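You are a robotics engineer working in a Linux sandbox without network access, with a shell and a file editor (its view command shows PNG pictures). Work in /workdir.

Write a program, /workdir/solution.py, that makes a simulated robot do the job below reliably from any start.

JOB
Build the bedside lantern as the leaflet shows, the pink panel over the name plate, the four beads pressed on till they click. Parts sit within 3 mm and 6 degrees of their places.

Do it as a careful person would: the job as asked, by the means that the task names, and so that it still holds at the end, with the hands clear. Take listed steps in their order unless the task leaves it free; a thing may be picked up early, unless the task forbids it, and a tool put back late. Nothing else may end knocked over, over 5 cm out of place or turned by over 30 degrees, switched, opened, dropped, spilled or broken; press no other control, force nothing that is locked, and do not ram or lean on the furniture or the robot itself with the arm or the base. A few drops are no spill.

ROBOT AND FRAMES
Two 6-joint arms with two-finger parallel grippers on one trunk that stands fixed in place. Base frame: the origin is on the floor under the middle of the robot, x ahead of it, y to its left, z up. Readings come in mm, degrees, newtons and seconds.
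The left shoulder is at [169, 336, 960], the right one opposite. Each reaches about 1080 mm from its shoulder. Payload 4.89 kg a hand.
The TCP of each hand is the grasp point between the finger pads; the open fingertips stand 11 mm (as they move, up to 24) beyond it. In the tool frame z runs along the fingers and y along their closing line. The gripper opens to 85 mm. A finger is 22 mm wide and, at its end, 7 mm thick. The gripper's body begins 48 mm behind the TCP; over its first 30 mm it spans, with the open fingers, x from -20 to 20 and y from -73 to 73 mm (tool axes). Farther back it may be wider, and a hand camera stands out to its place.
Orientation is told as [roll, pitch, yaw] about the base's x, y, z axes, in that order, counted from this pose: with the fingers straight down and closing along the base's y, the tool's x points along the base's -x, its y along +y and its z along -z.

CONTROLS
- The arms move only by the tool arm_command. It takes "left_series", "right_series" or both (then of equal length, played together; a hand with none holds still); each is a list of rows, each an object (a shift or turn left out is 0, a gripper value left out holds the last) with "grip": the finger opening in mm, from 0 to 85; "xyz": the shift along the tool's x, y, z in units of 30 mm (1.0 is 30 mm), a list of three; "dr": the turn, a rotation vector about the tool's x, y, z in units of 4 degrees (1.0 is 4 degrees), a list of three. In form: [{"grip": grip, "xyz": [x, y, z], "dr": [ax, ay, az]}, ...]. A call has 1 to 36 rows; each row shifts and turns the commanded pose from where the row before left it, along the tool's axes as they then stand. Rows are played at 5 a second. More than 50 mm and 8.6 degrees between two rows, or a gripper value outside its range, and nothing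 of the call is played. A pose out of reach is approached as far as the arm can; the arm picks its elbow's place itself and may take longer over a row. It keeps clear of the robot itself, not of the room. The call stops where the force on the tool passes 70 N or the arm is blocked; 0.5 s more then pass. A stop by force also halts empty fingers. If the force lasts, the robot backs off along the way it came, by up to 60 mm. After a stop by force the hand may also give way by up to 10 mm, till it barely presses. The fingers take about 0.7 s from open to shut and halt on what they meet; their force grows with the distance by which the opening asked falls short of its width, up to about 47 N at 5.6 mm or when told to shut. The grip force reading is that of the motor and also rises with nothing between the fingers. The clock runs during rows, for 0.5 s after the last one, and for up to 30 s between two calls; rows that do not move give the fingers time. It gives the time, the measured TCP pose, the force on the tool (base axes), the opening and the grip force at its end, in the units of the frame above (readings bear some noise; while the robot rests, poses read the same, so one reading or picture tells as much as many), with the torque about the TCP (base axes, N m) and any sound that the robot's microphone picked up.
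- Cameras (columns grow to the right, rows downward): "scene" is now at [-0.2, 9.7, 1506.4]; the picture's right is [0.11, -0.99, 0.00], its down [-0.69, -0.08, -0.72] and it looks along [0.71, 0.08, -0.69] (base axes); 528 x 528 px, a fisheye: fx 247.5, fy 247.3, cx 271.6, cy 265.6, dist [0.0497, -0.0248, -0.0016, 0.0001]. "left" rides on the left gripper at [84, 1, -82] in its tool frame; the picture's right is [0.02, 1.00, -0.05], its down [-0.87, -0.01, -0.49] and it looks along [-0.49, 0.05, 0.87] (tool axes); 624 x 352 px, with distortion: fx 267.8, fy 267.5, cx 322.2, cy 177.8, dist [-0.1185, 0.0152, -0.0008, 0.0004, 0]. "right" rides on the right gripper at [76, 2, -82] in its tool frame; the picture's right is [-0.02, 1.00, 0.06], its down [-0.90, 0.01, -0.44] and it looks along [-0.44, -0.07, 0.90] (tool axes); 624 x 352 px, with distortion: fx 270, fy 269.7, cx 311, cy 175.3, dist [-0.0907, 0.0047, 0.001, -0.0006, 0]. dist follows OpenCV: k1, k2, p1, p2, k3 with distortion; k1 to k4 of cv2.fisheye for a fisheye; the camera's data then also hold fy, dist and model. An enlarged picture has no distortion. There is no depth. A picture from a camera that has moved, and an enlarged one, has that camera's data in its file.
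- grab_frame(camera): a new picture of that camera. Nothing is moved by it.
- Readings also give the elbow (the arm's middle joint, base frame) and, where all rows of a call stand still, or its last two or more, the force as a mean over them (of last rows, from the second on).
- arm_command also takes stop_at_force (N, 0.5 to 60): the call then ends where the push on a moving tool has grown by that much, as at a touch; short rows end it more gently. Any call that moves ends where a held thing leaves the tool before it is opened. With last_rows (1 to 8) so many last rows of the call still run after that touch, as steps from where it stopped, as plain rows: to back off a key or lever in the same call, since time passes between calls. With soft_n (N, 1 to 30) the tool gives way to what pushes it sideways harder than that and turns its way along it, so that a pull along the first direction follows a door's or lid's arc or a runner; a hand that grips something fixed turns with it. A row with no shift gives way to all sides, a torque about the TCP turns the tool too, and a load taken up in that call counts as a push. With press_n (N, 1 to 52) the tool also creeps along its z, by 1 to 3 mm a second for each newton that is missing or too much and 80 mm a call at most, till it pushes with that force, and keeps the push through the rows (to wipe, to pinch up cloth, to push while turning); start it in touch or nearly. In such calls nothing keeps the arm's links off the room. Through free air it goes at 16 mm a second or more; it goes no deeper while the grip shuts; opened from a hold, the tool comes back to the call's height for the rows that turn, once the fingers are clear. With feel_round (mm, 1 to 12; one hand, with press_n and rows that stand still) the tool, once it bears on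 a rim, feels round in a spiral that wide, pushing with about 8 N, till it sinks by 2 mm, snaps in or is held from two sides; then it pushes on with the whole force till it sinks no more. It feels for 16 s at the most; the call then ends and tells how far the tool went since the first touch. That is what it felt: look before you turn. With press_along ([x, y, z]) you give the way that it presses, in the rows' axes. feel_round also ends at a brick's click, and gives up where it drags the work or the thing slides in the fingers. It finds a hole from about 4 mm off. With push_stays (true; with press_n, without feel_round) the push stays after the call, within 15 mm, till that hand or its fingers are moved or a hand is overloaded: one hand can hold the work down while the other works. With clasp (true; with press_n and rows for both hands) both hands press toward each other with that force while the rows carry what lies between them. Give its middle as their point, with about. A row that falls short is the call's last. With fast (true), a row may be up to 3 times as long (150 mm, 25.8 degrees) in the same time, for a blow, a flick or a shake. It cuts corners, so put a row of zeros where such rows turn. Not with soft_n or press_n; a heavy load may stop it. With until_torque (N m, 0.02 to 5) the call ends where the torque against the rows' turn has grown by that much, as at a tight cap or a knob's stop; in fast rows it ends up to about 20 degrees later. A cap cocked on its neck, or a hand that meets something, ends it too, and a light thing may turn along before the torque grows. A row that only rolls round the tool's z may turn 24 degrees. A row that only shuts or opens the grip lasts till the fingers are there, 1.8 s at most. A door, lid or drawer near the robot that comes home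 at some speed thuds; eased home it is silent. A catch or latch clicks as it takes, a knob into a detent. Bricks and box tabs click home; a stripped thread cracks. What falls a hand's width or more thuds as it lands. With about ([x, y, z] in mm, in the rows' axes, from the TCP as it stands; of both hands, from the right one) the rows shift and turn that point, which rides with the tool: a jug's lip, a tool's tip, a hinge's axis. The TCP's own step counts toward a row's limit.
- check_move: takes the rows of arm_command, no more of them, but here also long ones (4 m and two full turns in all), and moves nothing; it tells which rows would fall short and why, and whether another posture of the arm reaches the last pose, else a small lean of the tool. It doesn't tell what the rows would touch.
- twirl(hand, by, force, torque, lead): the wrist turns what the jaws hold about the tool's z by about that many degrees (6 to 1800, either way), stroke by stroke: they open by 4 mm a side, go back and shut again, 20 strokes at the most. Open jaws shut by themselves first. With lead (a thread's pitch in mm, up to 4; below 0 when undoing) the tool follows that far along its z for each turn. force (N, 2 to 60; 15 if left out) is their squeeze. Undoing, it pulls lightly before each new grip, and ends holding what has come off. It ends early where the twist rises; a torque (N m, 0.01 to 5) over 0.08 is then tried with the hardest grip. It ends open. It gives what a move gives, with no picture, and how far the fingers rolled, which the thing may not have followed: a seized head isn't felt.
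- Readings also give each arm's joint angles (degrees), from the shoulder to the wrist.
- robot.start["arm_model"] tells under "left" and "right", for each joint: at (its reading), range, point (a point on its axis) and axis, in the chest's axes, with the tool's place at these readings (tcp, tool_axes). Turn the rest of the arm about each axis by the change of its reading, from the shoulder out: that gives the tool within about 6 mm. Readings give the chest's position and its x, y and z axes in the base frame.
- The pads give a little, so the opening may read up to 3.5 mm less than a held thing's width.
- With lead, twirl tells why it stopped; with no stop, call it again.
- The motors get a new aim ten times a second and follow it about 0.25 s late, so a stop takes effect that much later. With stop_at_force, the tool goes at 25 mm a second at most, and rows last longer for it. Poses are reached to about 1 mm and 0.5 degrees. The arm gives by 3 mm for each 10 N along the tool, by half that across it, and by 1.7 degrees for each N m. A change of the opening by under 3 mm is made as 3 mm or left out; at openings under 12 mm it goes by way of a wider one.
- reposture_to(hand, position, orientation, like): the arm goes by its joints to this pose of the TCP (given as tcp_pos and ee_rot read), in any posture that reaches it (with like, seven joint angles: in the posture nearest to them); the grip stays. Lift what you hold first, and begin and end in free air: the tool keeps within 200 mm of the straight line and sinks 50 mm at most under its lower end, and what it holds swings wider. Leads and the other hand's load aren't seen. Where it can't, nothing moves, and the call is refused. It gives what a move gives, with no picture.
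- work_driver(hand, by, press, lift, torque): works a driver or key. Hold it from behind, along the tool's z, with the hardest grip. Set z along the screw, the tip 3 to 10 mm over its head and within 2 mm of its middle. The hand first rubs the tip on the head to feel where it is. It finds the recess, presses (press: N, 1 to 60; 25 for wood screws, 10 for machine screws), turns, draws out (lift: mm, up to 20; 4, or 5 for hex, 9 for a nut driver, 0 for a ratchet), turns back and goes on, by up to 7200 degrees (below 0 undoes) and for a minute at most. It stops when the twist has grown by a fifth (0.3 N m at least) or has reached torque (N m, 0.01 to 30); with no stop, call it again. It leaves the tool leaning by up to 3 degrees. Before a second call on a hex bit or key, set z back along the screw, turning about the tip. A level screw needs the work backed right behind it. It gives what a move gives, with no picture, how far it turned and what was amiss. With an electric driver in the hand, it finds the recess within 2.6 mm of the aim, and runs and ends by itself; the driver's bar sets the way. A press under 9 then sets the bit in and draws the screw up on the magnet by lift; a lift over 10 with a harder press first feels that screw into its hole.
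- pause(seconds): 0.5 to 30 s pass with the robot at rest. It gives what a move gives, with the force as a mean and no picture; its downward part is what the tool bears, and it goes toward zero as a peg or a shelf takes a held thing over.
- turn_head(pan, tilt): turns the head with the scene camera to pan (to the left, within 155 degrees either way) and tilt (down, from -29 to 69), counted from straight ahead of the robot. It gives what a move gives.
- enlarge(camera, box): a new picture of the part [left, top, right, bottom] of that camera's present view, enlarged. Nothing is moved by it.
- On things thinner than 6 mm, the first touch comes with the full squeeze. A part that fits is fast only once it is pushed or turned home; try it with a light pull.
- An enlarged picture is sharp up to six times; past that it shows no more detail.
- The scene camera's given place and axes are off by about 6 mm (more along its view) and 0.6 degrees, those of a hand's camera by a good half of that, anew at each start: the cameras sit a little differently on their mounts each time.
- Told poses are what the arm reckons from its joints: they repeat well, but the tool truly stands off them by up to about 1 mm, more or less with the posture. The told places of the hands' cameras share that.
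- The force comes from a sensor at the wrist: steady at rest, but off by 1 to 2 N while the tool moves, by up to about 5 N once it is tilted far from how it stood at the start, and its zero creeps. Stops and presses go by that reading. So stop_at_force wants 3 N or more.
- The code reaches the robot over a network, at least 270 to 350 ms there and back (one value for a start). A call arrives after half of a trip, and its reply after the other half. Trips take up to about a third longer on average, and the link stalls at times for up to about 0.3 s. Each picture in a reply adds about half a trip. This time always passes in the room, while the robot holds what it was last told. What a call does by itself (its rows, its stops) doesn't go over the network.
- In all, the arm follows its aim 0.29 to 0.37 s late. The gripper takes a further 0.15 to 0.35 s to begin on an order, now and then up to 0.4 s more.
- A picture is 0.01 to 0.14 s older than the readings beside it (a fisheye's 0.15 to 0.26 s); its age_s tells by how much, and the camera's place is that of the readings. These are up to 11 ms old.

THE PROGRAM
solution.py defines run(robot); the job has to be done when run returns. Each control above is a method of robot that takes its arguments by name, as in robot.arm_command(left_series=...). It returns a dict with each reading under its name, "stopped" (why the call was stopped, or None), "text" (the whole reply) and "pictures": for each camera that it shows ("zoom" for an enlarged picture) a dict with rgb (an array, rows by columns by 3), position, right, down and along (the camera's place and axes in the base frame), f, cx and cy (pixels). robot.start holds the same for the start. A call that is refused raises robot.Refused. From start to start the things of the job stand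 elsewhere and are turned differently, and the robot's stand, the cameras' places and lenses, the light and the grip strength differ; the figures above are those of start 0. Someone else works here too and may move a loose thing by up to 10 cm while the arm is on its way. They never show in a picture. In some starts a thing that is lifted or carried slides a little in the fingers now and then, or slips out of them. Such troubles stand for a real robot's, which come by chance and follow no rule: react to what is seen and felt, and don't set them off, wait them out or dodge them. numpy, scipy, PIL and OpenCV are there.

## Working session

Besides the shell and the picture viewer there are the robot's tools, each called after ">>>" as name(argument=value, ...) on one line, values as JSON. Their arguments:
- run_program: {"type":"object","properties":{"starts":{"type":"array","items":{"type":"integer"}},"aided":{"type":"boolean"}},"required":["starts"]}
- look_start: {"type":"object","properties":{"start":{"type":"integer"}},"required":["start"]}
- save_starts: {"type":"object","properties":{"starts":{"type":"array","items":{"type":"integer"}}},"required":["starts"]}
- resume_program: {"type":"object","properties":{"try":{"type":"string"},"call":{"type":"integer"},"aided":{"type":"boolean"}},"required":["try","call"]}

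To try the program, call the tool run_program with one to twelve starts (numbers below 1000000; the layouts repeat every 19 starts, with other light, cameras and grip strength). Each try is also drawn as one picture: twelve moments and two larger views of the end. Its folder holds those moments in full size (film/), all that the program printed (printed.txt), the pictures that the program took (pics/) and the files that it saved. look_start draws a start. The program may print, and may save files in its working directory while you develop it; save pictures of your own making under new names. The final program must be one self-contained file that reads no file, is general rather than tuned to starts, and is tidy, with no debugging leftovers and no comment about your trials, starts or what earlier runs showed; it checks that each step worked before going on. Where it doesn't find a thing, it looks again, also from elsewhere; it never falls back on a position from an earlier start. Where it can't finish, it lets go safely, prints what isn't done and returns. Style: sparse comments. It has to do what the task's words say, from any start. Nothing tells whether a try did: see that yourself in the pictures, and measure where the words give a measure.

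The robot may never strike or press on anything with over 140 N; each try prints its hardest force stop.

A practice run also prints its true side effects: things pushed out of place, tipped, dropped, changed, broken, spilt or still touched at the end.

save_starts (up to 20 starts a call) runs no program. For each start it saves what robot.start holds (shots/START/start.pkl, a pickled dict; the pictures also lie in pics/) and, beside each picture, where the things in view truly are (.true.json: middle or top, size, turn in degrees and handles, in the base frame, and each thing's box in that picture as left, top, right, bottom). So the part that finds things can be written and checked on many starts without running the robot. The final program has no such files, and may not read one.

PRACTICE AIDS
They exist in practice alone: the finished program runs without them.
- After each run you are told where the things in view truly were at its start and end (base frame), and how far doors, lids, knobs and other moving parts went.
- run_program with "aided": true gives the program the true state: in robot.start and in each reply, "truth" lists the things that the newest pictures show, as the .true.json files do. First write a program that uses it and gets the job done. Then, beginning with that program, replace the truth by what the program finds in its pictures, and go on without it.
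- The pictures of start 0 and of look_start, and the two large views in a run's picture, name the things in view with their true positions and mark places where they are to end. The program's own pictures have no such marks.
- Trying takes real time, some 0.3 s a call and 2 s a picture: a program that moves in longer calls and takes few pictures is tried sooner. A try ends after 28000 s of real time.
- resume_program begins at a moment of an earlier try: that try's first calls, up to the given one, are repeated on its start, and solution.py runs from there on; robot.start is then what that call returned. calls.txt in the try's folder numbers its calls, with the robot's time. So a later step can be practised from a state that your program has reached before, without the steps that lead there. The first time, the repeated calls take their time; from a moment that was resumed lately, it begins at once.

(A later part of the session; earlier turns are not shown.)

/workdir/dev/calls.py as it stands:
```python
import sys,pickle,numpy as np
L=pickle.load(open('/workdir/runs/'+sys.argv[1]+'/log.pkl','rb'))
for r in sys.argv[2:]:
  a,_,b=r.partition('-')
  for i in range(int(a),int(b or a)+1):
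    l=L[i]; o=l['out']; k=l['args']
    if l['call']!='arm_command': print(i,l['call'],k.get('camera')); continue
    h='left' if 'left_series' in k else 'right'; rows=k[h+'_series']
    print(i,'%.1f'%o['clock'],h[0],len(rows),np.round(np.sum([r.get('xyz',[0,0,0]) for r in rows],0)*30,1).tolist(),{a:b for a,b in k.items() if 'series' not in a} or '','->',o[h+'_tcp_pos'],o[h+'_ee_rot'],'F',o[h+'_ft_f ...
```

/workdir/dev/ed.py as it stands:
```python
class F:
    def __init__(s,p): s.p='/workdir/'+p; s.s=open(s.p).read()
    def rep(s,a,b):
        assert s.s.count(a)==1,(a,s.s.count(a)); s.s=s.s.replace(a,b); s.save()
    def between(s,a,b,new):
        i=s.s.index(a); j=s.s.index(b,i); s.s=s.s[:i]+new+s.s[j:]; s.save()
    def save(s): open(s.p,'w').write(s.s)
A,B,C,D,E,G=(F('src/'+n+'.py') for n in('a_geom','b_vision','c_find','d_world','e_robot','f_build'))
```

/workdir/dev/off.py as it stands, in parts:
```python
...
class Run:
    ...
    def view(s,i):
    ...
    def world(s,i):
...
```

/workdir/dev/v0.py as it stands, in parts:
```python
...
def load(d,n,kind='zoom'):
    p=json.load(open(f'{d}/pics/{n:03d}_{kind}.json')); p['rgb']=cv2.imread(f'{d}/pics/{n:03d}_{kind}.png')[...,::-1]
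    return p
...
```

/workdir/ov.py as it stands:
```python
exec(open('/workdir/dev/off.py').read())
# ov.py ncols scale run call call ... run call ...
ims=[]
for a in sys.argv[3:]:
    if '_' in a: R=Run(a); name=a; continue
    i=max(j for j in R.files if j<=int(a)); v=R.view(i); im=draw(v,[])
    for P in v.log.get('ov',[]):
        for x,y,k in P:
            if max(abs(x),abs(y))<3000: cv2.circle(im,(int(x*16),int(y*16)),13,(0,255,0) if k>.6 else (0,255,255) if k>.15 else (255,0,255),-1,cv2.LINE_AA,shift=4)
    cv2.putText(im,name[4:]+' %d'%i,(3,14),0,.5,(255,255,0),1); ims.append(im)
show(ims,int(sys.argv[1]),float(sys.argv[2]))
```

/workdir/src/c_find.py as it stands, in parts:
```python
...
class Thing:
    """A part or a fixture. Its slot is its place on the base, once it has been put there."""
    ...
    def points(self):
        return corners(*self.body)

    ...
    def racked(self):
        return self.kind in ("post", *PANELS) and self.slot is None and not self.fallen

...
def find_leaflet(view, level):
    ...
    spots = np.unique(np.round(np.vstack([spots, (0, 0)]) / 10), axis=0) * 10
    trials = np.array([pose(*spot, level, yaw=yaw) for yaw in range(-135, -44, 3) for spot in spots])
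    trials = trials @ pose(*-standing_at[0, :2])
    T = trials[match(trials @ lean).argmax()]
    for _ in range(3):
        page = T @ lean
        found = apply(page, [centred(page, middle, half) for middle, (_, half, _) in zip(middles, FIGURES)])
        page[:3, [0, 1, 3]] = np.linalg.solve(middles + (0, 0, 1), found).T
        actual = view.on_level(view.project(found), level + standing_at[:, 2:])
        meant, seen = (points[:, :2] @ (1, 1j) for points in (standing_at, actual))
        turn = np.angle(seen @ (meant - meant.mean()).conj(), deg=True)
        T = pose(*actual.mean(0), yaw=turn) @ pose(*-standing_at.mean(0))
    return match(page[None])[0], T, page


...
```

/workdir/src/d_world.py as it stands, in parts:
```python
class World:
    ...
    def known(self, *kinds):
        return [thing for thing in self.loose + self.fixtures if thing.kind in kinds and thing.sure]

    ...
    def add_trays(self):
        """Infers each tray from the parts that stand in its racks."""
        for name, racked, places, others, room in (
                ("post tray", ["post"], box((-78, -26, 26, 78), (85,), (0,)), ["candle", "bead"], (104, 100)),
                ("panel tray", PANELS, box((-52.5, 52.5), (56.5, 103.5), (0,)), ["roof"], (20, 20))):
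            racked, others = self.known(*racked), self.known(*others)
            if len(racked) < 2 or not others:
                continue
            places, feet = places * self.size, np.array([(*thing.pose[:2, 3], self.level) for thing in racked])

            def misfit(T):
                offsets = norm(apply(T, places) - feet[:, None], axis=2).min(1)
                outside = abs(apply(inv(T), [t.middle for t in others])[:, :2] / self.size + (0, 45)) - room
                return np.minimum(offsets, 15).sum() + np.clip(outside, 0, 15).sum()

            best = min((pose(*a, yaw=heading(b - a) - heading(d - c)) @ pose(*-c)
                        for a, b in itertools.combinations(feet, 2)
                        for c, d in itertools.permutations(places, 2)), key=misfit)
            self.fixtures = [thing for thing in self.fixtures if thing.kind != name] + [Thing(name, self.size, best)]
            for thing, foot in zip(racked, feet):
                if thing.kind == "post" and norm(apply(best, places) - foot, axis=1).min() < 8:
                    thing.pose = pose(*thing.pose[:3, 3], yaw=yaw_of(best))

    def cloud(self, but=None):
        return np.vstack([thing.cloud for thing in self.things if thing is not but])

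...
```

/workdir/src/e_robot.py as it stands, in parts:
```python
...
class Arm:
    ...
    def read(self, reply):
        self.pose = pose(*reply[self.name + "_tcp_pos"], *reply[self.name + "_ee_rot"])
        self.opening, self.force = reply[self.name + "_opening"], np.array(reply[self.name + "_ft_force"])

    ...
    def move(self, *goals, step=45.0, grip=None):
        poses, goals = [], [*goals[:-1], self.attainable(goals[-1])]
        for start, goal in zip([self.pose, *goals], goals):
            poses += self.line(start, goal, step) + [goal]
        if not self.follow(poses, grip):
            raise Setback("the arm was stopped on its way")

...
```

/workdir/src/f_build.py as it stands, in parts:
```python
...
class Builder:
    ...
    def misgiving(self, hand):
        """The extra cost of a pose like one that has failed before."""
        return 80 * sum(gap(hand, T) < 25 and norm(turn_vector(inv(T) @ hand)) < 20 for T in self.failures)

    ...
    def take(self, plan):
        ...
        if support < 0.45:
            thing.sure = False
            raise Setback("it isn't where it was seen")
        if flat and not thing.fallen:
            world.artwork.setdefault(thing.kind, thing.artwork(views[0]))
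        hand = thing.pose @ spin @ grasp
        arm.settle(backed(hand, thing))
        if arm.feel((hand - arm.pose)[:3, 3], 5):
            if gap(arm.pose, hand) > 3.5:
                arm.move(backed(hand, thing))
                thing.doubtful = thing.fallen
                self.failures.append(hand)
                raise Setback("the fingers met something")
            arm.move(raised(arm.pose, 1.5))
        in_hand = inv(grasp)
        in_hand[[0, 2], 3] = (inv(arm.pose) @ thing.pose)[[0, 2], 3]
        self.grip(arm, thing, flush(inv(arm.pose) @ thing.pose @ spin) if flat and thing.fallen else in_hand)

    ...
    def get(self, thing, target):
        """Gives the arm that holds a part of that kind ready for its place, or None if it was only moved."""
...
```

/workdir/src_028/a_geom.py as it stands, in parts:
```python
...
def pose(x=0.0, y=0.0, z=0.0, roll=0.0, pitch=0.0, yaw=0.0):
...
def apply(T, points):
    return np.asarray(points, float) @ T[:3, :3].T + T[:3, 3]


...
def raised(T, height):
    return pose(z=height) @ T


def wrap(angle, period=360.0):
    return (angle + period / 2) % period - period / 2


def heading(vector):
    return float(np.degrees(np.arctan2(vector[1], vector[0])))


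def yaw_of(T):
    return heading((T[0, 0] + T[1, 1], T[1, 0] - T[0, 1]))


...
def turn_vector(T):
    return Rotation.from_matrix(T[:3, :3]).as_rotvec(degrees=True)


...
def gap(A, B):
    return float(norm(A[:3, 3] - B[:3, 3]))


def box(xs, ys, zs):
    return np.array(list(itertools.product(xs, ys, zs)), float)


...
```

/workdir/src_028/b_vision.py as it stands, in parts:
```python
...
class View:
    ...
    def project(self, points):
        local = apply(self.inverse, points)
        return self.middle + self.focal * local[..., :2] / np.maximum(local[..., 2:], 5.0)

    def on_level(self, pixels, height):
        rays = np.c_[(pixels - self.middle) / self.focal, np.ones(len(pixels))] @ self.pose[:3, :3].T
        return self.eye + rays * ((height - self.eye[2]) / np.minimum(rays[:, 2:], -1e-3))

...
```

```bash
cd /workdir && cp -r src src_031 && cat > /tmp/e.py <<'EOF'
exec(open('dev/ed.py').read())
A.rep('''def box(xs, ys, zs):''','''def aligning(meant, seen):
    """The shift and the turn about z that best take points to where they are seen."""
    before, after = ((points - np.mean(points, 0))[:, :2] @ (1, 1j) for points in (meant, seen))
    return pose(*np.mean(seen, 0), yaw=np.angle(after @ before.conj(), deg=True)) @ pose(*-np.mean(meant, 0))


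def box(xs, ys, zs):''')
C.rep('''        actual = view.on_level(view.project(found), level + standing_at[:, 2:])
        meant, seen = (points[:, :2] @ (1, 1j) for points in (standing_at, actual))
        turn = np.angle(seen @ (meant - meant.mean()).conj(), deg=True)
        T = pose(*actual.mean(0), yaw=turn) @ pose(*-standing_at.mean(0))
''','''        T = aligning(standing_at, view.on_level(view.project(found), level + standing_at[:, 2:]))
''')
D.between('''            best = min((pose(*a, yaw=heading(b - a)''','''    def cloud(self, but''','''            best = min((aligning(meant, seen) for seen in itertools.combinations(feet, 2)
                        for meant in itertools.permutations(places, 2)), key=misfit)
            in_rack, seats = np.nonzero(norm(apply(best, places) - feet[:, None], axis=2) < 10)
            if len(in_rack) > 2:
                best = aligning(places[seats], feet[in_rack])
            self.fixtures = [thing for thing in self.fixtures if thing.kind != name] + [Thing(name, self.size, best)]
            for post in (racked[index] for index in in_rack if name == "post tray"):
                post.pose = pose(*post.pose[:3, 3], yaw=yaw_of(best))

''')
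G.rep('''            if gap(arm.pose, hand) > 3.5:
''','''            if gap(arm.pose, hand) > (3.5 if thing.fallen else 7):
''')
G.rep('''            arm.move(raised(arm.pose, 1.5))
        in_hand = inv(grasp)''','''            arm.move(raised(arm.pose, np.clip(5 - gap(arm.pose, hand), 0, 1.5)))
        in_hand = inv(grasp)''')
G.rep('''        return 80 * sum(gap(hand, T) < 25 and norm(turn_vector(inv(T) @ hand)) < 20 for T in self.failures)''',
'''        return sum(80 * (gap(hand, T) < 25 and norm(turn_vector(inv(T) @ hand)) < 20) + 30 * (gap(hand, T) < 3)
                   for T in self.failures)''')
EOF
python3 /tmp/e.py && ./build.sh && sed -n '/def add_trays/,/def cloud/p' src/d_world.py; cat > dev/t31.py <<'EOF'
__name__='x'; exec(open('/workdir/dev/t20.py').read())
T={301:(591,-343,-88),302:(506,-387,-101),306:(611,500,-69),307:(517,406,-94),309:(629,-306,-94),300:(621,266,86),303:(537,393,106),304:(819,284,88),305:(661,-204,-69),308:(684,218,-95),310:(584,-287,-118),311:(613,228,80)}
for s,t in T.items():
    R=Run(f'031_start{s}'); L=pickle.load(open(f'/workdir/runs/031_start{s}/log.pkl','rb')); last=None; out=[]
    name='post tray' if s in (301,302,306,307,309) else 'panel tray'
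    def e(P): return '%.1f,%.1f,%.1f'%(P[0,3]-t[0],P[1,3]-t[1],wrap(yaw_of(P)-t[2],180))
    for i,l in enumerate(L):
        if 'world' in l and i>30:
            for f in l['world']['fixtures']:
                if f['kind']==name and e(f['pose'])!=last:
                    last=e(f['pose']); W=R.world(i); W.add_trays(); out.append('%d: %s > %s'%(i,last,e(W.known(name)[0].pose)))
    print(s,name,' | '.join(out))
EOF
python3 dev/t31.py | head -20
```

```text
2197 solution.py
    def add_trays(self):
        """Infers each tray from the parts that stand in its racks."""
        for name, racked, places, others, room in (
                ("post tray", ["post"], box((-78, -26, 26, 78), (85,), (0,)), ["candle", "bead"], (104, 100)),
                ("panel tray", PANELS, box((-52.5, 52.5), (56.5, 103.5), (0,)), ["roof"], (20, 20))):
            racked, others = self.known(*racked), self.known(*others)
            if len(racked) < 2 or not others:
                continue
            places, feet = places * self.size, np.array([(*thing.pose[:2, 3], self.level) for thing in racked])

            def misfit(T):
                offsets = norm(apply(T, places) - feet[:, None], axis=2).min(1)
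                outside = abs(apply(inv(T), [t.middle for t in others])[:, :2] / self.size + (0, 45)) - room
                return np.minimum(offsets, 15).sum() + np.clip(outside, 0, 15).sum()

            best = min((aligning(meant, seen) for seen in itertools.combinations(feet, 2)
                        for meant in itertools.permutations(places, 2)), key=misfit)
            in_rack, seats = np.nonzero(norm(apply(best, places) - feet[:, None], axis=2) < 10)
            if len(in_rack) > 2:
                best = aligning(places[seats], feet[in_rack])
            self.fixtures = [thing for thing in self.fixtures if thing.kind != name] + [Thing(name, self.size, best)]
            for post in (racked[index] for index in in_rack if name == "post tray"):
                post.pose = pose(*post.pose[:3, 3], yaw=yaw_of(best))

    def cloud(self, but=None):
301 post tray 32: -10.6,-7.9,-0.3 > -11.9,-8.5,-0.1 | 37: -0.8,0.6,-0.4 > -0.9,0.9,-0.5 | 59: -0.8,1.2,-0.6 > -1.1,1.2,-0.7
302 post tray 32: -2.5,-10.1,-0.4 > -1.5,-9.3,-1.0 | 37: -2.5,1.7,0.0 > -2.5,2.2,-0.2 | 59: -2.6,1.6,0.0 > -2.6,2.3,-0.2
306 post tray 31: -5.2,-16.6,-0.6 > -4.5,-16.9,-0.2 | 42: -2.4,-1.7,0.9 > -2.1,-2.0,1.2 | 65: 3.1,-4.5,4.1 > 3.5,-5.7,4.5
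307 post tray 32: -17.0,-1.0,1.1 > -17.6,-0.3,0.7 | 37: 1.6,-0.0,0.3 > 1.3,-0.4,0.3 | 59: 0.6,-0.1,-0.2 > 1.0,-0.4,0.3
309 post tray 31: -3.8,-3.3,0.3 > -5.3,-2.8,0.2 | 44: -0.5,-1.2,0.2 > -0.8,-1.1,0.2 | 67: -0.4,-0.0,-0.3 > 0.2,-0.1,-0.2
300 panel tray 31: 2.5,3.0,0.8 > 4.2,3.6,0.8 | 36: -3.2,0.6,0.6 > -3.5,-0.4,0.3 | 58: -3.1,0.5,0.6 > -3.4,-0.4,0.3 | 153: -3.5,-0.2,-0.1 > -3.5,-0.7,-0.1
303 panel tray 160: -3.5,-1.0,-0.2 > -3.5,-0.6,-0.2
304 panel tray 190: -2.1,-0.5,-0.2 > -2.1,-2.2,-0.8
305 panel tray 31: -4.9,18.4,-6.6 > -6.8,16.5,-6.4 | 36: 0.7,2.1,-1.0 > 0.7,1.9,-0.9 | 58: 0.5,1.9,-1.0 > 0.4,1.9,-0.9
308 panel tray 32: -5.1,-6.0,0.0 > -4.7,-6.3,0.4 | 37: 1.4,-2.3,0.2 > 2.2,-2.0,0.8 | 59: 1.1,-2.0,0.2 > 1.9,-1.9,0.8 | 158: -1.1,1.3,-0.4 > -0.3,-0.1,0.7
310 panel tray 33: 13.6,-3.4,-0.8 > 14.5,-3.9,-0.3 | 38: -1.8,2.1,-0.5 > -1.9,0.5,0.1 | 153: 0.8,1.9,-1.9 > -0.7,0.9,-0.7
311 panel tray 32: 6.1,-4.5,-0.8 > 8.1,-4.6,-1.2 | 37: 0.8,-0.9,-1.0 > 0.6,-0.6,-1.1 | 157: -3.0,-0.7,-0.8 > -2.9,-0.7,-1.1
```

```bash
cd /workdir && python3 - <<'EOF'
import pickle,numpy as np
L=pickle.load(open('runs/031_start306/log.pkl','rb'))
for i in (42,62,63,65,67,81,83):
    w=L[i].get('world')
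    if w: print(i,[np.round(t['pose'][:2,3]).tolist()+[round(float(np.degrees(np.arccos(min(1,t['pose'][2,2])))),1)] for t in w['loose'] if t['kind']=='post'])
EOF
python3 dev/calls.py 031_start306 59-66 | cut -c1-120; python3 ov.py 1 1.0 031_start306 62 63 2>&1 | tail -1
```

```text
42 [[677.0, 553.0, 0.0], [657.0, 601.0, 0.0], [697.0, 507.0, 0.0], [715.0, 458.0, 0.0]]
63 [[677.0, 553.0, 0.0], [657.0, 601.0, 0.0], [697.0, 507.0, 0.0], [715.0, 458.0, 0.0]]
65 [[677.0, 553.0, 0.0], [657.0, 601.0, 0.0], [703.0, 508.0, 0.0], [723.0, 460.0, 0.0]]
67 [[677.0, 553.0, 0.0], [657.0, 601.0, 0.0], [703.0, 508.0, 0.0], [723.0, 460.0, 0.0]]
81 [[677.0, 553.0, 0.0], [657.0, 601.0, 0.0], [703.0, 508.0, 0.0], [723.0, 460.0, 0.0]]
83 [[677.0, 553.0, 0.0], [657.0, 601.0, 0.0], [703.0, 508.0, 0.0], [723.0, 460.0, 0.0]]
59 enlarge right
60 144.2 r 21 [-612.0, -355.7, -282.0]  -> [396.8, -557.6, 1113.2] [-0.1, -0.1, -29.9] F [0.1, -0.1, 0.0] op 0.0 
61 145.8 r 3 [-3.6, -0.2, 3.0]  -> [399.9, -559.7, 1110.3] [0.0, -0.1, -29.8] F [0.2, 0.4, 0.0] op 0.0 
62 148.2 l 7 [-27.9, -135.6, 117.2]  -> [500.4, 456.9, 998.8] [0.0, -18.9, 22.5] F [-0.1, 0.7, 0.6] op 85.1 
63 enlarge left
64 153.1 l 13 [-61.0, 31.5, 97.0]  -> [518.9, 543.0, 908.5] [-0.1, -0.5, 104.6] F [0.1, -0.9, 0.2] op 59.2 
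65 enlarge left
66 155.5 l 4 [-0.0, -21.8, 70.0]  -> [540.4, 548.9, 838.4] [0.0, 0.3, 105.2] F [-0.3, -0.5, -0.2] op 59.2 
```

>>> run_program(starts=[306,312,313,314,315,316,317,318,319,320,321,322], aided=false)

```text
start 306: the program ran to its end; ended at 800 s after 355 calls; force stops 0; side effects: none; picture: runs/032_start306/film.png
truly, at the start (base frame, mm): lantern base middle [695.0, 192.0, 752.0], turned -35.0 degrees; battery candle middle [539.0, 548.0, 772.0], turned -144.0 degrees; corner post middle [662.0, 603.0, 817.0], turned 111.0 degrees; corner post middle [680.0, 555.0, 817.0], turned -71.0 degrees; corner post middle [699.0, 507.0, 817.0], turned 111.0 degrees; corner post middle [717.0, 458.0, 817.0], turned 110.0 degrees; yellow lantern panel middle [729.0, -2.0, 797.0], turned -80.0 degrees; pink lantern panel middle [775.0, 6.0, 797.0], turned -80.0 degrees; blue lantern panel middle [794.0, -97.0, 797.0], turned -80.0 degrees; green lantern panel middle [748.0, -105.0, 797.0], turned -80.0 degrees; lantern roof middle [639.0, -66.0, 755.0], turned 104.0 degrees; roof bead middle [644.0, 443.0, 749.0], turned 177.0 degrees; roof bead middle [615.0, 589.0, 749.0], turned 143.0 degrees; roof bead middle [557.0, 371.0, 749.0], turned 27.0 degrees; roof bead middle [551.0, 454.0, 749.0], turned 69.0 degrees; lantern post tray middle [611.0, 500.0, 748.0], turned -69.0 degrees
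truly, at the end (base frame, mm): lantern base middle [683.0, 188.0, 752.0], turned -35.0 degrees; battery candle middle [683.0, 188.0, 796.0], turned 92.0 degrees; corner post middle [750.0, 200.0, 820.0], turned -35.0 degrees; corner post middle [672.0, 254.0, 820.0], turned -125.0 degrees; corner post middle [617.0, 177.0, 820.0], turned 55.0 degrees; corner post middle [695.0, 122.0, 820.0], turned 54.0 degrees; yellow lantern panel middle [722.0, 161.0, 819.0], turned 55.0 degrees; pink lantern panel middle [656.0, 149.0, 819.0], turned -35.0 degrees; green lantern panel middle [644.0, 216.0, 819.0], turned 55.0 degrees; lantern roof middle [683.0, 188.0, 893.0], turned -35.0 degrees; roof bead middle [672.0, 254.0, 893.0], turned 128.0 degrees; roof bead middle [695.0, 122.0, 893.0], turned 78.0 degrees; roof bead middle [617.0, 177.0, 893.0], turned 73.0 degrees; roof bead middle [750.0, 200.0, 893.0], turned 49.0 degrees; lantern post tray middle [614.0, 504.0, 748.0], turned -69.0 degrees









































































































































































































































































































































































































































































































































































































































































































































































































































































































































































































































































































































































































































































































































































































































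


















































































































































































































































































































































































































































































































































































































































































































































































































































































































































































































































































































115 CAUGHT post 17.8; 355 END [] cpu 65

start 312: the program ran to its end; ended at 820 s after 352 calls; force stops 0; side effects: none; picture: runs/032_start312/film.png
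truly, at the start (base frame, mm): lantern base middle [744.0, -17.0, 749.0], turned 72.0 degrees; battery candle middle [611.0, 300.0, 767.0], turned -153.0 degrees; corner post middle [708.0, 306.0, 810.0], turned 74.0 degrees; corner post middle [695.0, 259.0, 810.0], turned 75.0 degrees; corner post middle [682.0, 212.0, 810.0], turned 75.0 degrees; corner post middle [669.0, 164.0, 810.0], turned 75.0 degrees; yellow lantern panel middle [750.0, -199.0, 791.0], turned -90.0 degrees; pink lantern panel middle [704.0, -299.0, 791.0], turned -90.0 degrees; blue lantern panel middle [704.0, -199.0, 791.0], turned -90.0 degrees; green lantern panel middle [749.0, -299.0, 791.0], turned -90.0 degrees; lantern roof middle [618.0, -247.0, 751.0], turned -91.0 degrees; roof bead middle [622.0, 159.0, 745.0], turned -180.0 degrees; roof bead middle [641.0, 213.0, 745.0], turned -5.0 degrees; roof bead middle [661.0, 248.0, 745.0], turned 65.0 degrees; roof bead middle [534.0, 323.0, 745.0], turned -66.0 degrees; lantern post tray middle [611.0, 256.0, 744.0], turned -105.0 degrees
truly, at the end (base frame, mm): lantern base middle [744.0, -17.0, 749.0], turned 72.0 degrees; battery candle middle [744.0, -17.0, 790.0], turned -171.0 degrees; corner post middle [687.0, -47.0, 813.0], turned -18.0 degrees; corner post middle [715.0, 40.0, 813.0], turned 72.0 degrees; corner post middle [773.0, -74.0, 813.0], turned -108.0 degrees; corner post middle [801.0, 12.0, 813.0], turned 162.0 degrees; yellow lantern panel middle [758.0, 26.0, 812.0], turned 162.0 degrees; pink lantern panel middle [787.0, -31.0, 812.0], turned 73.0 degrees; blue lantern panel middle [701.0, -3.0, 812.0], turned -107.0 degrees; green lantern panel middle [731.0, -61.0, 812.0], turned -18.0 degrees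; lantern roof middle [744.0, -17.0, 882.0], turned -108.0 degrees; roof bead middle [801.0, 12.0, 882.0], turned 89.0 degrees; roof bead middle [687.0, -47.0, 882.0], turned 7.0 degrees; roof bead middle [773.0, -74.0, 882.0], turned -178.0 degrees; roof bead middle [715.0, 40.0, 882.0], turned -84.0 degrees









































































































































































































































































































































































































































































































































































































































































































































































































































































































































































































































































































































































































































































































































































































































































































































































































































































































































































































































































































































































































































































































































































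

























































































































































































































































































































259 LANTERN LOST; 284 LANTERN LOST; 291 CAUGHT bead 9.2; 318 CAUGHT bead 11.0; 352 END [] cpu 72

start 313: the program ran to its end; ended at 1034 s after 424 calls; force stops 0; side effects: none; picture: runs/032_start313/film.png
truly, at the start (base frame, mm): lantern base middle [611.0, 19.0, 766.0], turned 33.0 degrees; battery candle middle [556.0, 276.0, 785.0], turned 121.0 degrees; corner post middle [714.0, 337.0, 827.0], turned 94.0 degrees; corner post middle [717.0, 288.0, 827.0], turned 94.0 degrees; corner post middle [720.0, 240.0, 827.0], turned 94.0 degrees; corner post middle [724.0, 191.0, 827.0], turned 94.0 degrees; yellow lantern panel middle [630.0, -185.0, 809.0], turned -84.0 degrees; pink lantern panel middle [684.0, -279.0, 809.0], turned -84.0 degrees; green lantern panel middle [639.0, -284.0, 809.0], turned -84.0 degrees; blue lantern panel middle [674.0, -180.0, 809.0], turned -84.0 degrees; lantern roof middle [541.0, -243.0, 769.0], turned -89.0 degrees; roof bead middle [678.0, 289.0, 762.0], turned 12.0 degrees; roof bead middle [632.0, 324.0, 762.0], turned 167.0 degrees; roof bead middle [557.0, 336.0, 762.0], turned -162.0 degrees; roof bead middle [657.0, 176.0, 762.0], turned 113.0 degrees; lantern panel tray middle [583.0, -239.0, 761.0], turned -84.0 degrees
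truly, at the end (base frame, mm): lantern base middle [611.0, 19.0, 766.0], turned 33.0 degrees; battery candle middle [611.0, 19.0, 808.0], turned 64.0 degrees; corner post middle [624.0, 81.0, 830.0], turned 33.0 degrees; corner post middle [549.0, 32.0, 830.0], turned 33.0 degrees; corner post middle [598.0, -43.0, 830.0], turned 122.0 degrees; corner post middle [673.0, 5.0, 830.0], turned 33.0 degrees; yellow lantern panel middle [649.0, 43.0, 829.0], turned 122.0 degrees; pink lantern panel middle [636.0, -19.0, 829.0], turned 33.0 degrees; green lantern panel middle [587.0, 57.0, 829.0], turned 33.0 degrees; blue lantern panel middle [573.0, -6.0, 829.0], turned 123.0 degrees; lantern roof middle [612.0, 19.0, 899.0], turned -57.0 degrees; roof bead middle [598.0, -43.0, 899.0], turned -45.0 degrees; roof bead middle [549.0, 32.0, 899.0], turned 139.0 degrees; roof bead middle [624.0, 81.0, 899.0], turned 51.0 degrees; roof bead middle [658.0, 176.0, 762.0], turned 113.0 degrees; pink pyjama shorts middle [649.0, -560.0, 783.0], its own corners (two of the hem, then the upper outer ends) [[638.0, -605.0, 751.0], [768.0, -597.0, 751.0], [768.0, -493.0, 755.0], [620.0, -466.0, 752.0]], the middle of its top edge [725.0, -540.0, 751.0], 18% lying open


































































































































































































































































































































































































































































































































































































































































































































































































































































































































































































































































































































































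





























































































































































































































































































































































































































































































































































































































































































































































































































































































































































































































































































































298 LANTERN LOST; 313 REVIEW post; 319 GONE post; 371 SETBACK post it can't be found; 423 SETBACK post it can't be found; 423 STOPPED Traceback (most recent call last):
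  File "solution.py", line 2138, in run
    stage()
    ~~~~~^^
  F; 424 END ['post not fitted', 'bead not fitted'] cpu 84

start 314: the program ran to its end; ended at 832 s after 356 calls; force stops 0; side effects: none; picture: runs/032_start314/film.png
truly, at the start (base frame, mm): lantern base middle [657.0, 119.0, 748.0], turned 0.0 degrees; battery candle middle [812.0, -204.0, 769.0], turned -101.0 degrees; corner post middle [641.0, -300.0, 817.0], turned -76.0 degrees; corner post middle [628.0, -247.0, 817.0], turned -76.0 degrees; corner post middle [615.0, -194.0, 817.0], turned -76.0 degrees; corner post middle [601.0, -141.0, 817.0], turned 102.0 degrees; yellow lantern panel middle [475.0, 416.0, 796.0], turned 100.0 degrees; pink lantern panel middle [524.0, 425.0, 796.0], turned 100.0 degrees; blue lantern panel middle [494.0, 307.0, 796.0], turned 100.0 degrees; green lantern panel middle [544.0, 315.0, 796.0], turned 100.0 degrees; lantern roof middle [640.0, 371.0, 751.0], turned -72.0 degrees; roof bead middle [758.0, -125.0, 744.0], turned 154.0 degrees; roof bead middle [735.0, -215.0, 744.0], turned -112.0 degrees; roof bead middle [762.0, -251.0, 744.0], turned -80.0 degrees; lantern panel tray middle [591.0, 380.0, 743.0], turned 100.0 degrees; lantern post tray middle [708.0, -199.0, 743.0], turned 104.0 degrees
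truly, at the end (base frame, mm): lantern base middle [715.0, 51.0, 748.0], turned 4.0 degrees; battery candle middle [715.0, 50.0, 794.0], turned -81.0 degrees; corner post middle [662.0, 98.0, 820.0], turned 94.0 degrees; corner post middle [668.0, -3.0, 820.0], turned -86.0 degrees; yellow lantern panel middle [766.0, 54.0, 819.0], turned -86.0 degrees; pink lantern panel middle [719.0, 0.0, 819.0], turned 4.0 degrees; blue lantern panel middle [713.0, 101.0, 819.0], turned -176.0 degrees; green lantern panel middle [665.0, 47.0, 819.0], turned 94.0 degrees; lantern roof middle [716.0, 50.0, 897.0], turned -86.0 degrees; roof bead middle [769.0, 3.0, 897.0], turned 143.0 degrees; lantern panel tray middle [592.0, 381.0, 743.0], turned 100.0 degrees




































































































































































































































































































































































































































































































































































































































































































































































































































































































































































































































































































































































































































































































































































































































































































































































































































































































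












































































































































































































































































































































































































































































































































































































































































































































































































































20 SETBACK the base wasn't felt; 356 END [] cpu 77

start 315: the program ran to its end; ended at 818 s after 325 calls; force stops 0; side effects: none; picture: runs/032_start315/film.png
truly, at the start (base frame, mm): lantern base middle [768.0, -180.0, 766.0], turned -114.0 degrees; battery candle middle [692.0, -462.0, 784.0], turned 163.0 degrees; corner post middle [529.0, -502.0, 827.0], turned -88.0 degrees; corner post middle [527.0, -453.0, 827.0], turned -88.0 degrees; corner post middle [526.0, -405.0, 827.0], turned -88.0 degrees; corner post middle [524.0, -357.0, 827.0], turned -88.0 degrees; yellow lantern panel middle [623.0, 80.0, 808.0], turned 81.0 degrees; pink lantern panel middle [638.0, 178.0, 808.0], turned 81.0 degrees; blue lantern panel middle [683.0, 171.0, 808.0], turned 81.0 degrees; green lantern panel middle [667.0, 74.0, 808.0], turned 81.0 degrees; lantern roof middle [758.0, 121.0, 768.0], turned 170.0 degrees; roof bead middle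 [643.0, -503.0, 762.0], turned -45.0 degrees; roof bead middle [633.0, -456.0, 762.0], turned -7.0 degrees; roof bead middle [680.0, -515.0, 762.0], turned -97.0 degrees; roof bead middle [581.0, -451.0, 762.0], turned 34.0 degrees; lantern post tray middle [605.0, -427.0, 762.0], turned 92.0 degrees
truly, at the end (base frame, mm): lantern base middle [670.0, -90.0, 766.0], turned -107.0 degrees; battery candle middle [670.0, -90.0, 807.0], turned -123.0 degrees; corner post middle [614.0, -120.0, 829.0], turned 163.0 degrees; corner post middle [636.0, -34.0, 830.0], turned 73.0 degrees; corner post middle [698.0, -149.0, 830.0], turned -17.0 degrees; corner post middle [731.0, -58.0, 831.0], turned -107.0 degrees; yellow lantern panel middle [623.0, 81.0, 808.0], turned 81.0 degrees; pink lantern panel middle [639.0, 178.0, 808.0], turned 81.0 degrees; blue lantern panel middle [711.0, -107.0, 835.0], turned -107.0 degrees; green lantern panel middle [681.0, -46.0, 835.0], turned 166.0 degrees; lantern roof middle [758.0, 120.0, 768.0], turned 170.0 degrees; roof bead middle [643.0, -503.0, 762.0], turned -45.0 degrees; roof bead middle [634.0, -456.0, 762.0], turned -7.0 degrees; roof bead middle [680.0, -515.0, 762.0], turned -97.0 degrees; roof bead middle [581.0, -451.0, 762.0], turned 34.0 degrees; pink pyjama shorts middle [613.0, -699.0, 783.0], its own corners (two of the hem, then the upper outer ends) [[596.0, -742.0, 751.0], [725.0, -754.0, 751.0], [741.0, -651.0, 755.0], [599.0, -602.0, 752.0]], the middle of its top edge [691.0, -691.0, 751.0], 18% lying open


























































































































































































































































































































































































































































































































































































































































































































































































































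






























































































































































































































































































































































































































































































































































































































































































































































































































































































































































































































































































































































115 CAUGHT post 20.2; 122 RETRY post -10.1; 190 RETRY blue -15.6; 218 REVIEW post; 226 REVIEW blue; 249 REVIEW post; 256 REVIEW post; 258 REVIEW blue; 264 GONE blue; 294 CAUGHT blue 106.9; 306 REVIEW post; 308 REVIEW post; 314 GONE post; 314 REVIEW post; 324 SETBACK post it can't be taken as it lies; 324 SETBACK post it can't be taken as it lies; 324 STOPPED Traceback (most recent call last):
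  File "solution.py", line 2138, in run
    stage()
    ~~~~~^^
  F; 325 END ['post not fitted', 'yellow panel not fitted', 'pink panel not fitted', 'roof not fitted', 'bead not fitte cpu 76

start 316: the program ran to its end; ended at 802 s after 343 calls; force stops 0; side effects: none; picture: runs/032_start316/film.png
truly, at the start (base frame, mm): lantern base middle [681.0, 8.0, 749.0], turned -24.0 degrees; battery candle middle [536.0, -277.0, 769.0], turned -58.0 degrees; corner post middle [732.0, -209.0, 814.0], turned 82.0 degrees; corner post middle [725.0, -260.0, 814.0], turned 82.0 degrees; corner post middle [718.0, -312.0, 814.0], turned 82.0 degrees; corner post middle [711.0, -364.0, 814.0], turned 82.0 degrees; yellow lantern panel middle [794.0, 310.0, 794.0], turned -96.0 degrees; pink lantern panel middle [735.0, 210.0, 794.0], turned -96.0 degrees; blue lantern panel middle [747.0, 315.0, 794.0], turned -96.0 degrees; green lantern panel middle [783.0, 204.0, 794.0], turned -96.0 degrees; lantern roof middle [634.0, 263.0, 752.0], turned 74.0 degrees; roof bead middle [681.0, -178.0, 745.0], turned 151.0 degrees; roof bead middle [645.0, -342.0, 745.0], turned -66.0 degrees; roof bead middle [538.0, -340.0, 745.0], turned 139.0 degrees; roof bead middle [583.0, -215.0, 745.0], turned 103.0 degrees; lantern panel tray middle [685.0, 269.0, 744.0], turned -96.0 degrees
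truly, at the end (base frame, mm): lantern base middle [622.0, -34.0, 749.0], turned -27.0 degrees; corner post middle [643.0, -98.0, 817.0], turned 63.0 degrees; corner post middle [557.0, -55.0, 817.0], turned 153.0 degrees; corner post middle [601.0, 31.0, 817.0], turned 63.0 degrees; yellow lantern panel middle [664.0, -55.0, 816.0], turned 63.0 degrees; pink lantern panel middle [600.0, -76.0, 816.0], turned 153.0 degrees; blue lantern panel middle [643.0, 9.0, 816.0], turned 152.0 degrees; green lantern panel middle [579.0, -11.0, 816.0], turned -117.0 degrees; lantern roof middle [621.0, -34.0, 891.0], turned 63.0 degrees; roof bead middle [643.0, -98.0, 891.0], turned 120.0 degrees; roof bead middle [687.0, -13.0, 891.0], turned 96.0 degrees; pink pyjama shorts middle [655.0, -593.0, 765.0], its own corners (two of the hem, then the upper outer ends) [[641.0, -637.0, 733.0], [771.0, -638.0, 733.0], [778.0, -534.0, 737.0], [632.0, -497.0, 734.0]], the middle of its top edge [732.0, -578.0, 733.0], 18% lying open




















































































































































































































































































































































































































































































































































































































































































































































































































































































































































































































































































































































































































































































































































































































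
















































































































































































































































































































































































































































































































































































































































































































































































































































































































































































































































































































29 SETBACK the base isn't where it was seen; 343 END [] cpu 85

start 317: the program ran to its end; ended at 870 s after 374 calls; force stops 0; side effects: none; picture: runs/032_start317/film.png
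truly, at the start (base frame, mm): lantern base middle [701.0, -56.0, 765.0], turned 86.0 degrees; battery candle middle [729.0, -322.0, 786.0], turned -69.0 degrees; corner post middle [520.0, -378.0, 835.0], turned -104.0 degrees; corner post middle [533.0, -324.0, 835.0], turned -104.0 degrees; corner post middle [547.0, -271.0, 835.0], turned -104.0 degrees; corner post middle [561.0, -217.0, 835.0], turned -104.0 degrees; yellow lantern panel middle [676.0, 155.0, 813.0], turned 85.0 degrees; pink lantern panel middle [687.0, 268.0, 813.0], turned 85.0 degrees; green lantern panel middle [636.0, 272.0, 813.0], turned 85.0 degrees; blue lantern panel middle [625.0, 160.0, 813.0], turned 85.0 degrees; lantern roof middle [798.0, 201.0, 768.0], turned 176.0 degrees; roof bead middle [621.0, -333.0, 761.0], turned 132.0 degrees; roof bead middle [725.0, -421.0, 761.0], turned 97.0 degrees; roof bead middle [589.0, -317.0, 761.0], turned -120.0 degrees; roof bead middle [636.0, -407.0, 761.0], turned 76.0 degrees; lantern post tray middle [628.0, -320.0, 760.0], turned 76.0 degrees
truly, at the end (base frame, mm): lantern base middle [710.0, -52.0, 765.0], turned 83.0 degrees; battery candle middle [711.0, -53.0, 812.0], turned -43.0 degrees; corner post middle [666.0, 4.0, 838.0], turned -97.0 degrees; corner post middle [653.0, -97.0, 838.0], turned 83.0 degrees; corner post middle [755.0, -109.0, 838.0], turned 173.0 degrees; corner post middle [767.0, -8.0, 838.0], turned -97.0 degrees; yellow lantern panel middle [717.0, -2.0, 837.0], turned 173.0 degrees; pink lantern panel middle [761.0, -59.0, 837.0], turned -97.0 degrees; green lantern panel middle [659.0, -46.0, 837.0], turned -97.0 degrees; blue lantern panel middle [705.0, -103.0, 837.0], turned 173.0 degrees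; lantern roof middle [710.0, -53.0, 916.0], turned 83.0 degrees; roof bead middle [653.0, -97.0, 916.0], turned 155.0 degrees; roof bead middle [767.0, -8.0, 916.0], turned 135.0 degrees; roof bead middle [755.0, -109.0, 916.0], turned 14.0 degrees; pink pyjama shorts middle [598.0, -615.0, 780.0], its own corners (two of the hem, then the upper outer ends) [[579.0, -658.0, 748.0], [708.0, -674.0, 748.0], [727.0, -571.0, 752.0], [586.0, -518.0, 749.0]], the middle of its top edge [676.0, -610.0, 748.0], 18% lying open



















































































































































































































































































































































































































































































































































































































































































































































































































































































































































































































































































































































































































































































































































































































































































































































































































































































































































































































































































































































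





























































































































































































































































































































































































































































































































































29 SETBACK the base isn't where it was seen; 338 RETRY bead 4.1; 374 END [] cpu 78

start 318: the program ran to its end; ended at 721 s after 332 calls; force stops 0; side effects: none; picture: runs/032_start318/film.png
truly, at the start (base frame, mm): lantern base middle [657.0, 89.0, 762.0], turned 115.0 degrees; battery candle middle [584.0, 264.0, 780.0], turned 147.0 degrees; corner post middle [730.0, 394.0, 822.0], turned 93.0 degrees; corner post middle [732.0, 346.0, 822.0], turned 93.0 degrees; corner post middle [735.0, 298.0, 822.0], turned 93.0 degrees; corner post middle [738.0, 250.0, 822.0], turned 93.0 degrees; yellow lantern panel middle [723.0, -145.0, 804.0], turned -75.0 degrees; pink lantern panel middle [766.0, -134.0, 804.0], turned -75.0 degrees; blue lantern panel middle [791.0, -229.0, 804.0], turned -75.0 degrees; green lantern panel middle [748.0, -240.0, 804.0], turned -75.0 degrees; lantern roof middle [638.0, -235.0, 765.0], turned 17.0 degrees; roof bead middle [562.0, 375.0, 758.0], turned 103.0 degrees; roof bead middle [594.0, 409.0, 758.0], turned -13.0 degrees; roof bead middle [650.0, 370.0, 758.0], turned -152.0 degrees; roof bead middle [622.0, 280.0, 758.0], turned 137.0 degrees; lantern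 post tray middle [655.0, 318.0, 758.0], turned -87.0 degrees
truly, at the end (base frame, mm): lantern base middle [656.0, 88.0, 762.0], turned 114.0 degrees; battery candle middle [657.0, 87.0, 803.0], turned 126.0 degrees; corner post middle [598.0, 110.0, 825.0], turned 115.0 degrees; corner post middle [634.0, 29.0, 825.0], turned -65.0 degrees; corner post middle [715.0, 65.0, 825.0], turned -156.0 degrees; corner post middle [679.0, 146.0, 825.0], turned 115.0 degrees; yellow lantern panel middle [638.0, 129.0, 824.0], turned 24.0 degrees; pink lantern panel middle [697.0, 106.0, 824.0], turned 114.0 degrees; blue lantern panel middle [616.0, 69.0, 824.0], turned 114.0 degrees; lantern roof middle [657.0, 88.0, 893.0], turned 25.0 degrees; roof bead middle [598.0, 110.0, 893.0], turned 66.0 degrees; roof bead middle [679.0, 146.0, 893.0], turned -155.0 degrees; roof bead middle [715.0, 65.0, 893.0], turned 173.0 degrees; roof bead middle [634.0, 29.0, 893.0], turned 74.0 degrees





















































































































































































































































































































































































































































































































































































































































































































































































































































































































































































































































































































































































































































































































































































































































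











































































































































































































































































































































































































































































































































































































































































































































































































































































































































































































































































































247 REVIEW post; 332 END [] cpu 65

start 319: the program ran to its end; ended at 810 s after 359 calls; force stops 0; side effects: none; picture: runs/032_start319/film.png
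truly, at the start (base frame, mm): lantern base middle [744.0, 22.0, 763.0], turned 71.0 degrees; battery candle middle [684.0, -264.0, 784.0], turned 77.0 degrees; corner post middle [549.0, -393.0, 831.0], turned 99.0 degrees; corner post middle [539.0, -340.0, 831.0], turned 11.0 degrees; corner post middle [529.0, -287.0, 831.0], turned -172.0 degrees; corner post middle [520.0, -234.0, 831.0], turned -79.0 degrees; yellow lantern panel middle [560.0, 215.0, 810.0], turned 86.0 degrees; pink lantern panel middle [510.0, 218.0, 810.0], turned 86.0 degrees; green lantern panel middle [517.0, 328.0, 810.0], turned 86.0 degrees; blue lantern panel middle [555.0, 334.0, 808.0], turned 83.0 degrees; lantern roof middle [671.0, 293.0, 766.0], turned -83.0 degrees; roof bead middle [567.0, -261.0, 759.0], turned -167.0 degrees; roof bead middle [697.0, -346.0, 759.0], turned 70.0 degrees; roof bead middle [629.0, -300.0, 759.0], turned -4.0 degrees; roof bead middle [547.0, -208.0, 759.0], turned -93.0 degrees; lantern post tray middle [621.0, -298.0, 758.0], turned 100.0 degrees
truly, at the end (base frame, mm): lantern base middle [666.0, 11.0, 763.0], turned 56.0 degrees; battery candle middle [666.0, 11.0, 809.0], turned 103.0 degrees; corner post middle [597.0, -3.0, 834.0], turned -124.0 degrees; corner post middle [652.0, 81.0, 834.0], turned 146.0 degrees; corner post middle [680.0, -58.0, 834.0], turned -124.0 degrees; corner post middle [736.0, 25.0, 834.0], turned -34.0 degrees; yellow lantern panel middle [694.0, 52.0, 833.0], turned 147.0 degrees; pink lantern panel middle [708.0, -16.0, 833.0], turned -124.0 degrees; green lantern panel middle [626.0, 39.0, 833.0], turned 56.0 degrees; blue lantern panel middle [639.0, -31.0, 833.0], turned -34.0 degrees;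 lantern roof middle [667.0, 12.0, 911.0], turned -124.0 degrees; roof bead middle [652.0, 81.0, 910.0], turned -125.0 degrees; roof bead middle [680.0, -58.0, 910.0], turned 126.0 degrees; roof bead middle [597.0, -3.0, 910.0], turned 21.0 degrees; roof bead middle [736.0, 25.0, 910.0], turned -82.0 degrees; pink pyjama shorts middle [654.0, -573.0, 779.0], its own corners (two of the hem, then the upper outer ends) [[642.0, -618.0, 747.0], [771.0, -614.0, 747.0], [774.0, -509.0, 751.0], [627.0, -479.0, 748.0]], the middle of its top edge [730.0, -555.0, 747.0], 18% lying open























































































































































































































































































































































































































































































































































































































































































































































































































































































































































































































































































































































































































































































































































































































































































































































































































































































































































































































































































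













































































































































































































































































































































































































































































































































































































































30 SETBACK the base isn't where it was seen; 359 END [] cpu 76

start 320: the program ran to its end; ended at 778 s after 356 calls; force stops 0; side effects: none; picture: runs/032_start320/film.png
truly, at the start (base frame, mm): lantern base middle [601.0, -131.0, 753.0], turned -73.0 degrees; battery candle middle [558.0, -398.0, 773.0], turned 163.0 degrees; corner post middle [671.0, -265.0, 817.0], turned -87.0 degrees; corner post middle [672.0, -315.0, 817.0], turned 92.0 degrees; corner post middle [674.0, -366.0, 817.0], turned 92.0 degrees; corner post middle [676.0, -416.0, 817.0], turned -178.0 degrees; yellow lantern panel middle [688.0, 177.0, 797.0], turned -94.0 degrees; pink lantern panel middle [734.0, 174.0, 797.0], turned -94.0 degrees; blue lantern panel middle [695.0, 280.0, 797.0], turned -94.0 degrees; green lantern panel middle [741.0, 276.0, 797.0], turned -94.0 degrees; lantern roof middle [587.0, 214.0, 756.0], turned -94.0 degrees; roof bead middle [601.0, -343.0, 750.0], turned 83.0 degrees; roof bead middle [645.0, -386.0, 750.0], turned -100.0 degrees; roof bead middle [499.0, -445.0, 750.0], turned -37.0 degrees; roof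 bead middle [601.0, -286.0, 750.0], turned -118.0 degrees; lantern post tray middle [591.0, -343.0, 749.0], turned -88.0 degrees
truly, at the end (base frame, mm): lantern base middle [601.0, -132.0, 753.0], turned -73.0 degrees; battery candle middle [602.0, -132.0, 796.0], turned -165.0 degrees; corner post middle [570.0, -190.0, 820.0], turned -164.0 degrees; corner post middle [544.0, -101.0, 820.0], turned -73.0 degrees; corner post middle [633.0, -74.0, 820.0], turned -163.0 degrees; corner post middle [660.0, -163.0, 820.0], turned -74.0 degrees; yellow lantern panel middle [615.0, -176.0, 819.0], turned 17.0 degrees; pink lantern panel middle [557.0, -146.0, 819.0], turned -74.0 degrees; blue lantern panel middle [646.0, -118.0, 819.0], turned 106.0 degrees; green lantern panel middle [588.0, -87.0, 819.0], turned -163.0 degrees; lantern roof middle [601.0, -132.0, 891.0], turned -163.0 degrees; roof bead middle [660.0, -163.0, 891.0], turned 98.0 degrees; roof bead middle [544.0, -101.0, 891.0], turned -87.0 degrees; roof bead middle [570.0, -190.0, 891.0], turned 9.0 degrees; roof bead middle [633.0, -74.0, 891.0], turned -97.0 degrees; pink pyjama shorts middle [627.0, -621.0, 770.0], its own corners (two of the hem, then the upper outer ends) [[616.0, -666.0, 738.0], [745.0, -659.0, 738.0], [746.0, -555.0, 742.0], [598.0, -527.0, 739.0]], the middle of its top edge [702.0, -602.0, 738.0], 18% lying open































































































































































































































































































































































































































































































































































































































































































































































































































































































































































































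




















































































































































































































































































































































































































































































































































































































































































































































































































































































































































































































































































































































































































































































































































































































































































































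91 RETRY post -8.2; 135 RETRY post -8.7; 162 RETRY post -8.6; 356 END [] cpu 68

start 321: the program ran to its end; ended at 923 s after 415 calls; force stops 0; side effects: none; picture: runs/032_start321/film.png
truly, at the start (base frame, mm): lantern base middle [626.0, -74.0, 766.0], turned -102.0 degrees; battery candle middle [481.0, -317.0, 787.0], turned 119.0 degrees; corner post middle [608.0, -324.0, 835.0], turned 166.0 degrees; corner post middle [598.0, -377.0, 835.0], turned 79.0 degrees; corner post middle [587.0, -430.0, 835.0], turned 79.0 degrees; corner post middle [577.0, -483.0, 835.0], turned 79.0 degrees; yellow lantern panel middle [713.0, 214.0, 814.0], turned -110.0 degrees; pink lantern panel middle [676.0, 111.0, 814.0], turned -110.0 degrees; blue lantern panel middle [760.0, 198.0, 814.0], turned -110.0 degrees; green lantern panel middle [723.0, 94.0, 814.0], turned -110.0 degrees; lantern roof middle [585.0, 200.0, 770.0], turned -19.0 degrees; roof bead middle [541.0, -431.0, 763.0], turned 171.0 degrees; roof bead middle [559.0, -326.0, 763.0], turned 86.0 degrees; lantern panel tray middle [640.0, 182.0, 761.0], turned -110.0 degrees; lantern post tray middle [506.0, -387.0, 762.0], turned -101.0 degrees; pink pyjama shorts middle [522.0, -656.0, 782.0], its own corners (two of the hem, then the upper outer ends) [[504.0, -699.0, 750.0], [633.0, -713.0, 750.0], [651.0, -610.0, 754.0], [510.0, -559.0, 751.0]], the middle of its top edge [600.0, -649.0, 750.0], 18% lying open
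truly, at the end (base frame, mm): lantern base middle [627.0, -73.0, 766.0], turned -102.0 degrees; corner post middle [568.0, -111.0, 838.0], turned 78.0 degrees; corner post middle [589.0, -14.0, 838.0], turned 78.0 degrees; corner post middle [666.0, -132.0, 838.0], turned 167.0 degrees; yellow lantern panel middle [618.0, -121.0, 837.0], turned 168.0 degrees; pink lantern panel middle [579.0, -62.0, 837.0], turned 78.0 degrees; blue lantern panel middle [677.0, -83.0, 837.0], turned 78.0 degrees; green lantern panel middle [638.0, -24.0, 837.0], turned 168.0 degrees; lantern roof middle [627.0, -73.0, 914.0], turned -12.0 degrees; roof bead middle [568.0, -111.0, 914.0], turned -35.0 degrees; roof bead middle [666.0, -132.0, 914.0], turned 166.0 degrees; roof bead middle [589.0, -14.0, 914.0], turned 174.0 degrees; pink pyjama shorts middle [522.0, -656.0, 782.0], its own corners (two of the hem, then the upper outer ends) [[504.0, -699.0, 750.0], [633.0, -713.0, 750.0], [651.0, -610.0, 754.0], [510.0, -559.0, 751.0]], the middle of its top edge [600.0, -649.0, 750.0], 18% lying open; lantern post tray middle [504.0, -386.0, 762.0], turned -101.0 degrees





































































































































































































































































































































































































































































































































































































































































































































































































































































































































































































































































































































































































































































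


























































































































































































































































































































































































































































































































































































































































































































































































































































































































































292 RETRY bead 4.2; 300 RETRY bead 4.4; 307 RETRY bead 4.1; 308 SET DOWN bead [ 475.43 -473.54  754.16] [ 0. -0.  1.]; 313 SETBACK bead it doesn't go into its place; 371 RETRY bead 4.6; 378 RETRY bead 4.5; 385 RETRY bead 4.2; 386 SET DOWN bead [ 476.   -473.04  754.5 ] [ 0.01 -0.01  1.  ]; 391 SETBACK bead it doesn't go into its place; 415 END [] cpu 78

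start 322: the program ran to its end; ended at 833 s after 347 calls; force stops 0; side effects: none; picture: runs/032_start322/film.png
truly, at the start (base frame, mm): lantern base middle [656.0, 136.0, 766.0], turned -36.0 degrees; battery candle middle [658.0, -161.0, 787.0], turned 154.0 degrees; corner post middle [612.0, -216.0, 834.0], turned -80.0 degrees; corner post middle [603.0, -163.0, 834.0], turned -80.0 degrees; corner post middle [594.0, -109.0, 834.0], turned -80.0 degrees; corner post middle [584.0, -55.0, 834.0], turned -80.0 degrees; yellow lantern panel middle [495.0, 323.0, 813.0], turned 106.0 degrees; pink lantern panel middle [447.0, 310.0, 813.0], turned 106.0 degrees; blue lantern panel middle [417.0, 417.0, 813.0], turned 106.0 degrees; green lantern panel middle [466.0, 431.0, 813.0], turned 106.0 degrees; lantern roof middle [580.0, 404.0, 769.0], turned -79.0 degrees; roof bead middle [773.0, -161.0, 762.0], turned -155.0 degrees; roof bead middle [757.0, -38.0, 762.0], turned -25.0 degrees; roof bead middle [689.0, -211.0, 762.0], turned 40.0 degrees; roof bead middle [715.0, -82.0, 762.0], turned 127.0 degrees; lantern post tray middle [686.0, -120.0, 761.0], turned 100.0 degrees
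truly, at the end (base frame, mm): lantern base middle [656.0, 136.0, 766.0], turned -36.0 degrees; battery candle middle [657.0, 136.0, 812.0], turned -32.0 degrees; corner post middle [645.0, 207.0, 838.0], turned 143.0 degrees; corner post middle [585.0, 125.0, 838.0], turned -36.0 degrees; corner post middle [667.0, 66.0, 838.0], turned -126.0 degrees; corner post middle [726.0, 147.0, 838.0], turned -36.0 degrees; yellow lantern panel middle [697.0, 106.0, 837.0], turned -126.0 degrees; pink lantern panel middle [627.0, 95.0, 837.0], turned 144.0 degrees; blue lantern panel middle [685.0, 176.0, 837.0], turned -36.0 degrees; green lantern panel middle [615.0, 166.0, 837.0], turned 54.0 degrees; lantern roof middle [656.0, 136.0, 915.0], turned -126.0 degrees; roof bead middle [585.0, 125.0, 914.0], turned -125.0 degrees; roof bead middle [667.0, 66.0, 914.0], turned 14.0 degrees; roof bead middle [726.0, 147.0, 914.0], turned 151.0 degrees; lantern panel tray middle [537.0, 393.0, 760.0], turned 105.0 degrees

























































































































































































































































































































































































































































































































































































































































































































































































































































































































































































































































































































































































































































































































































































































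



































































































































































































































































































































































































































































































































































































































































































































































































































































































































































































































































































































135 RETRY post -8.3; 347 END [] cpu 74
```

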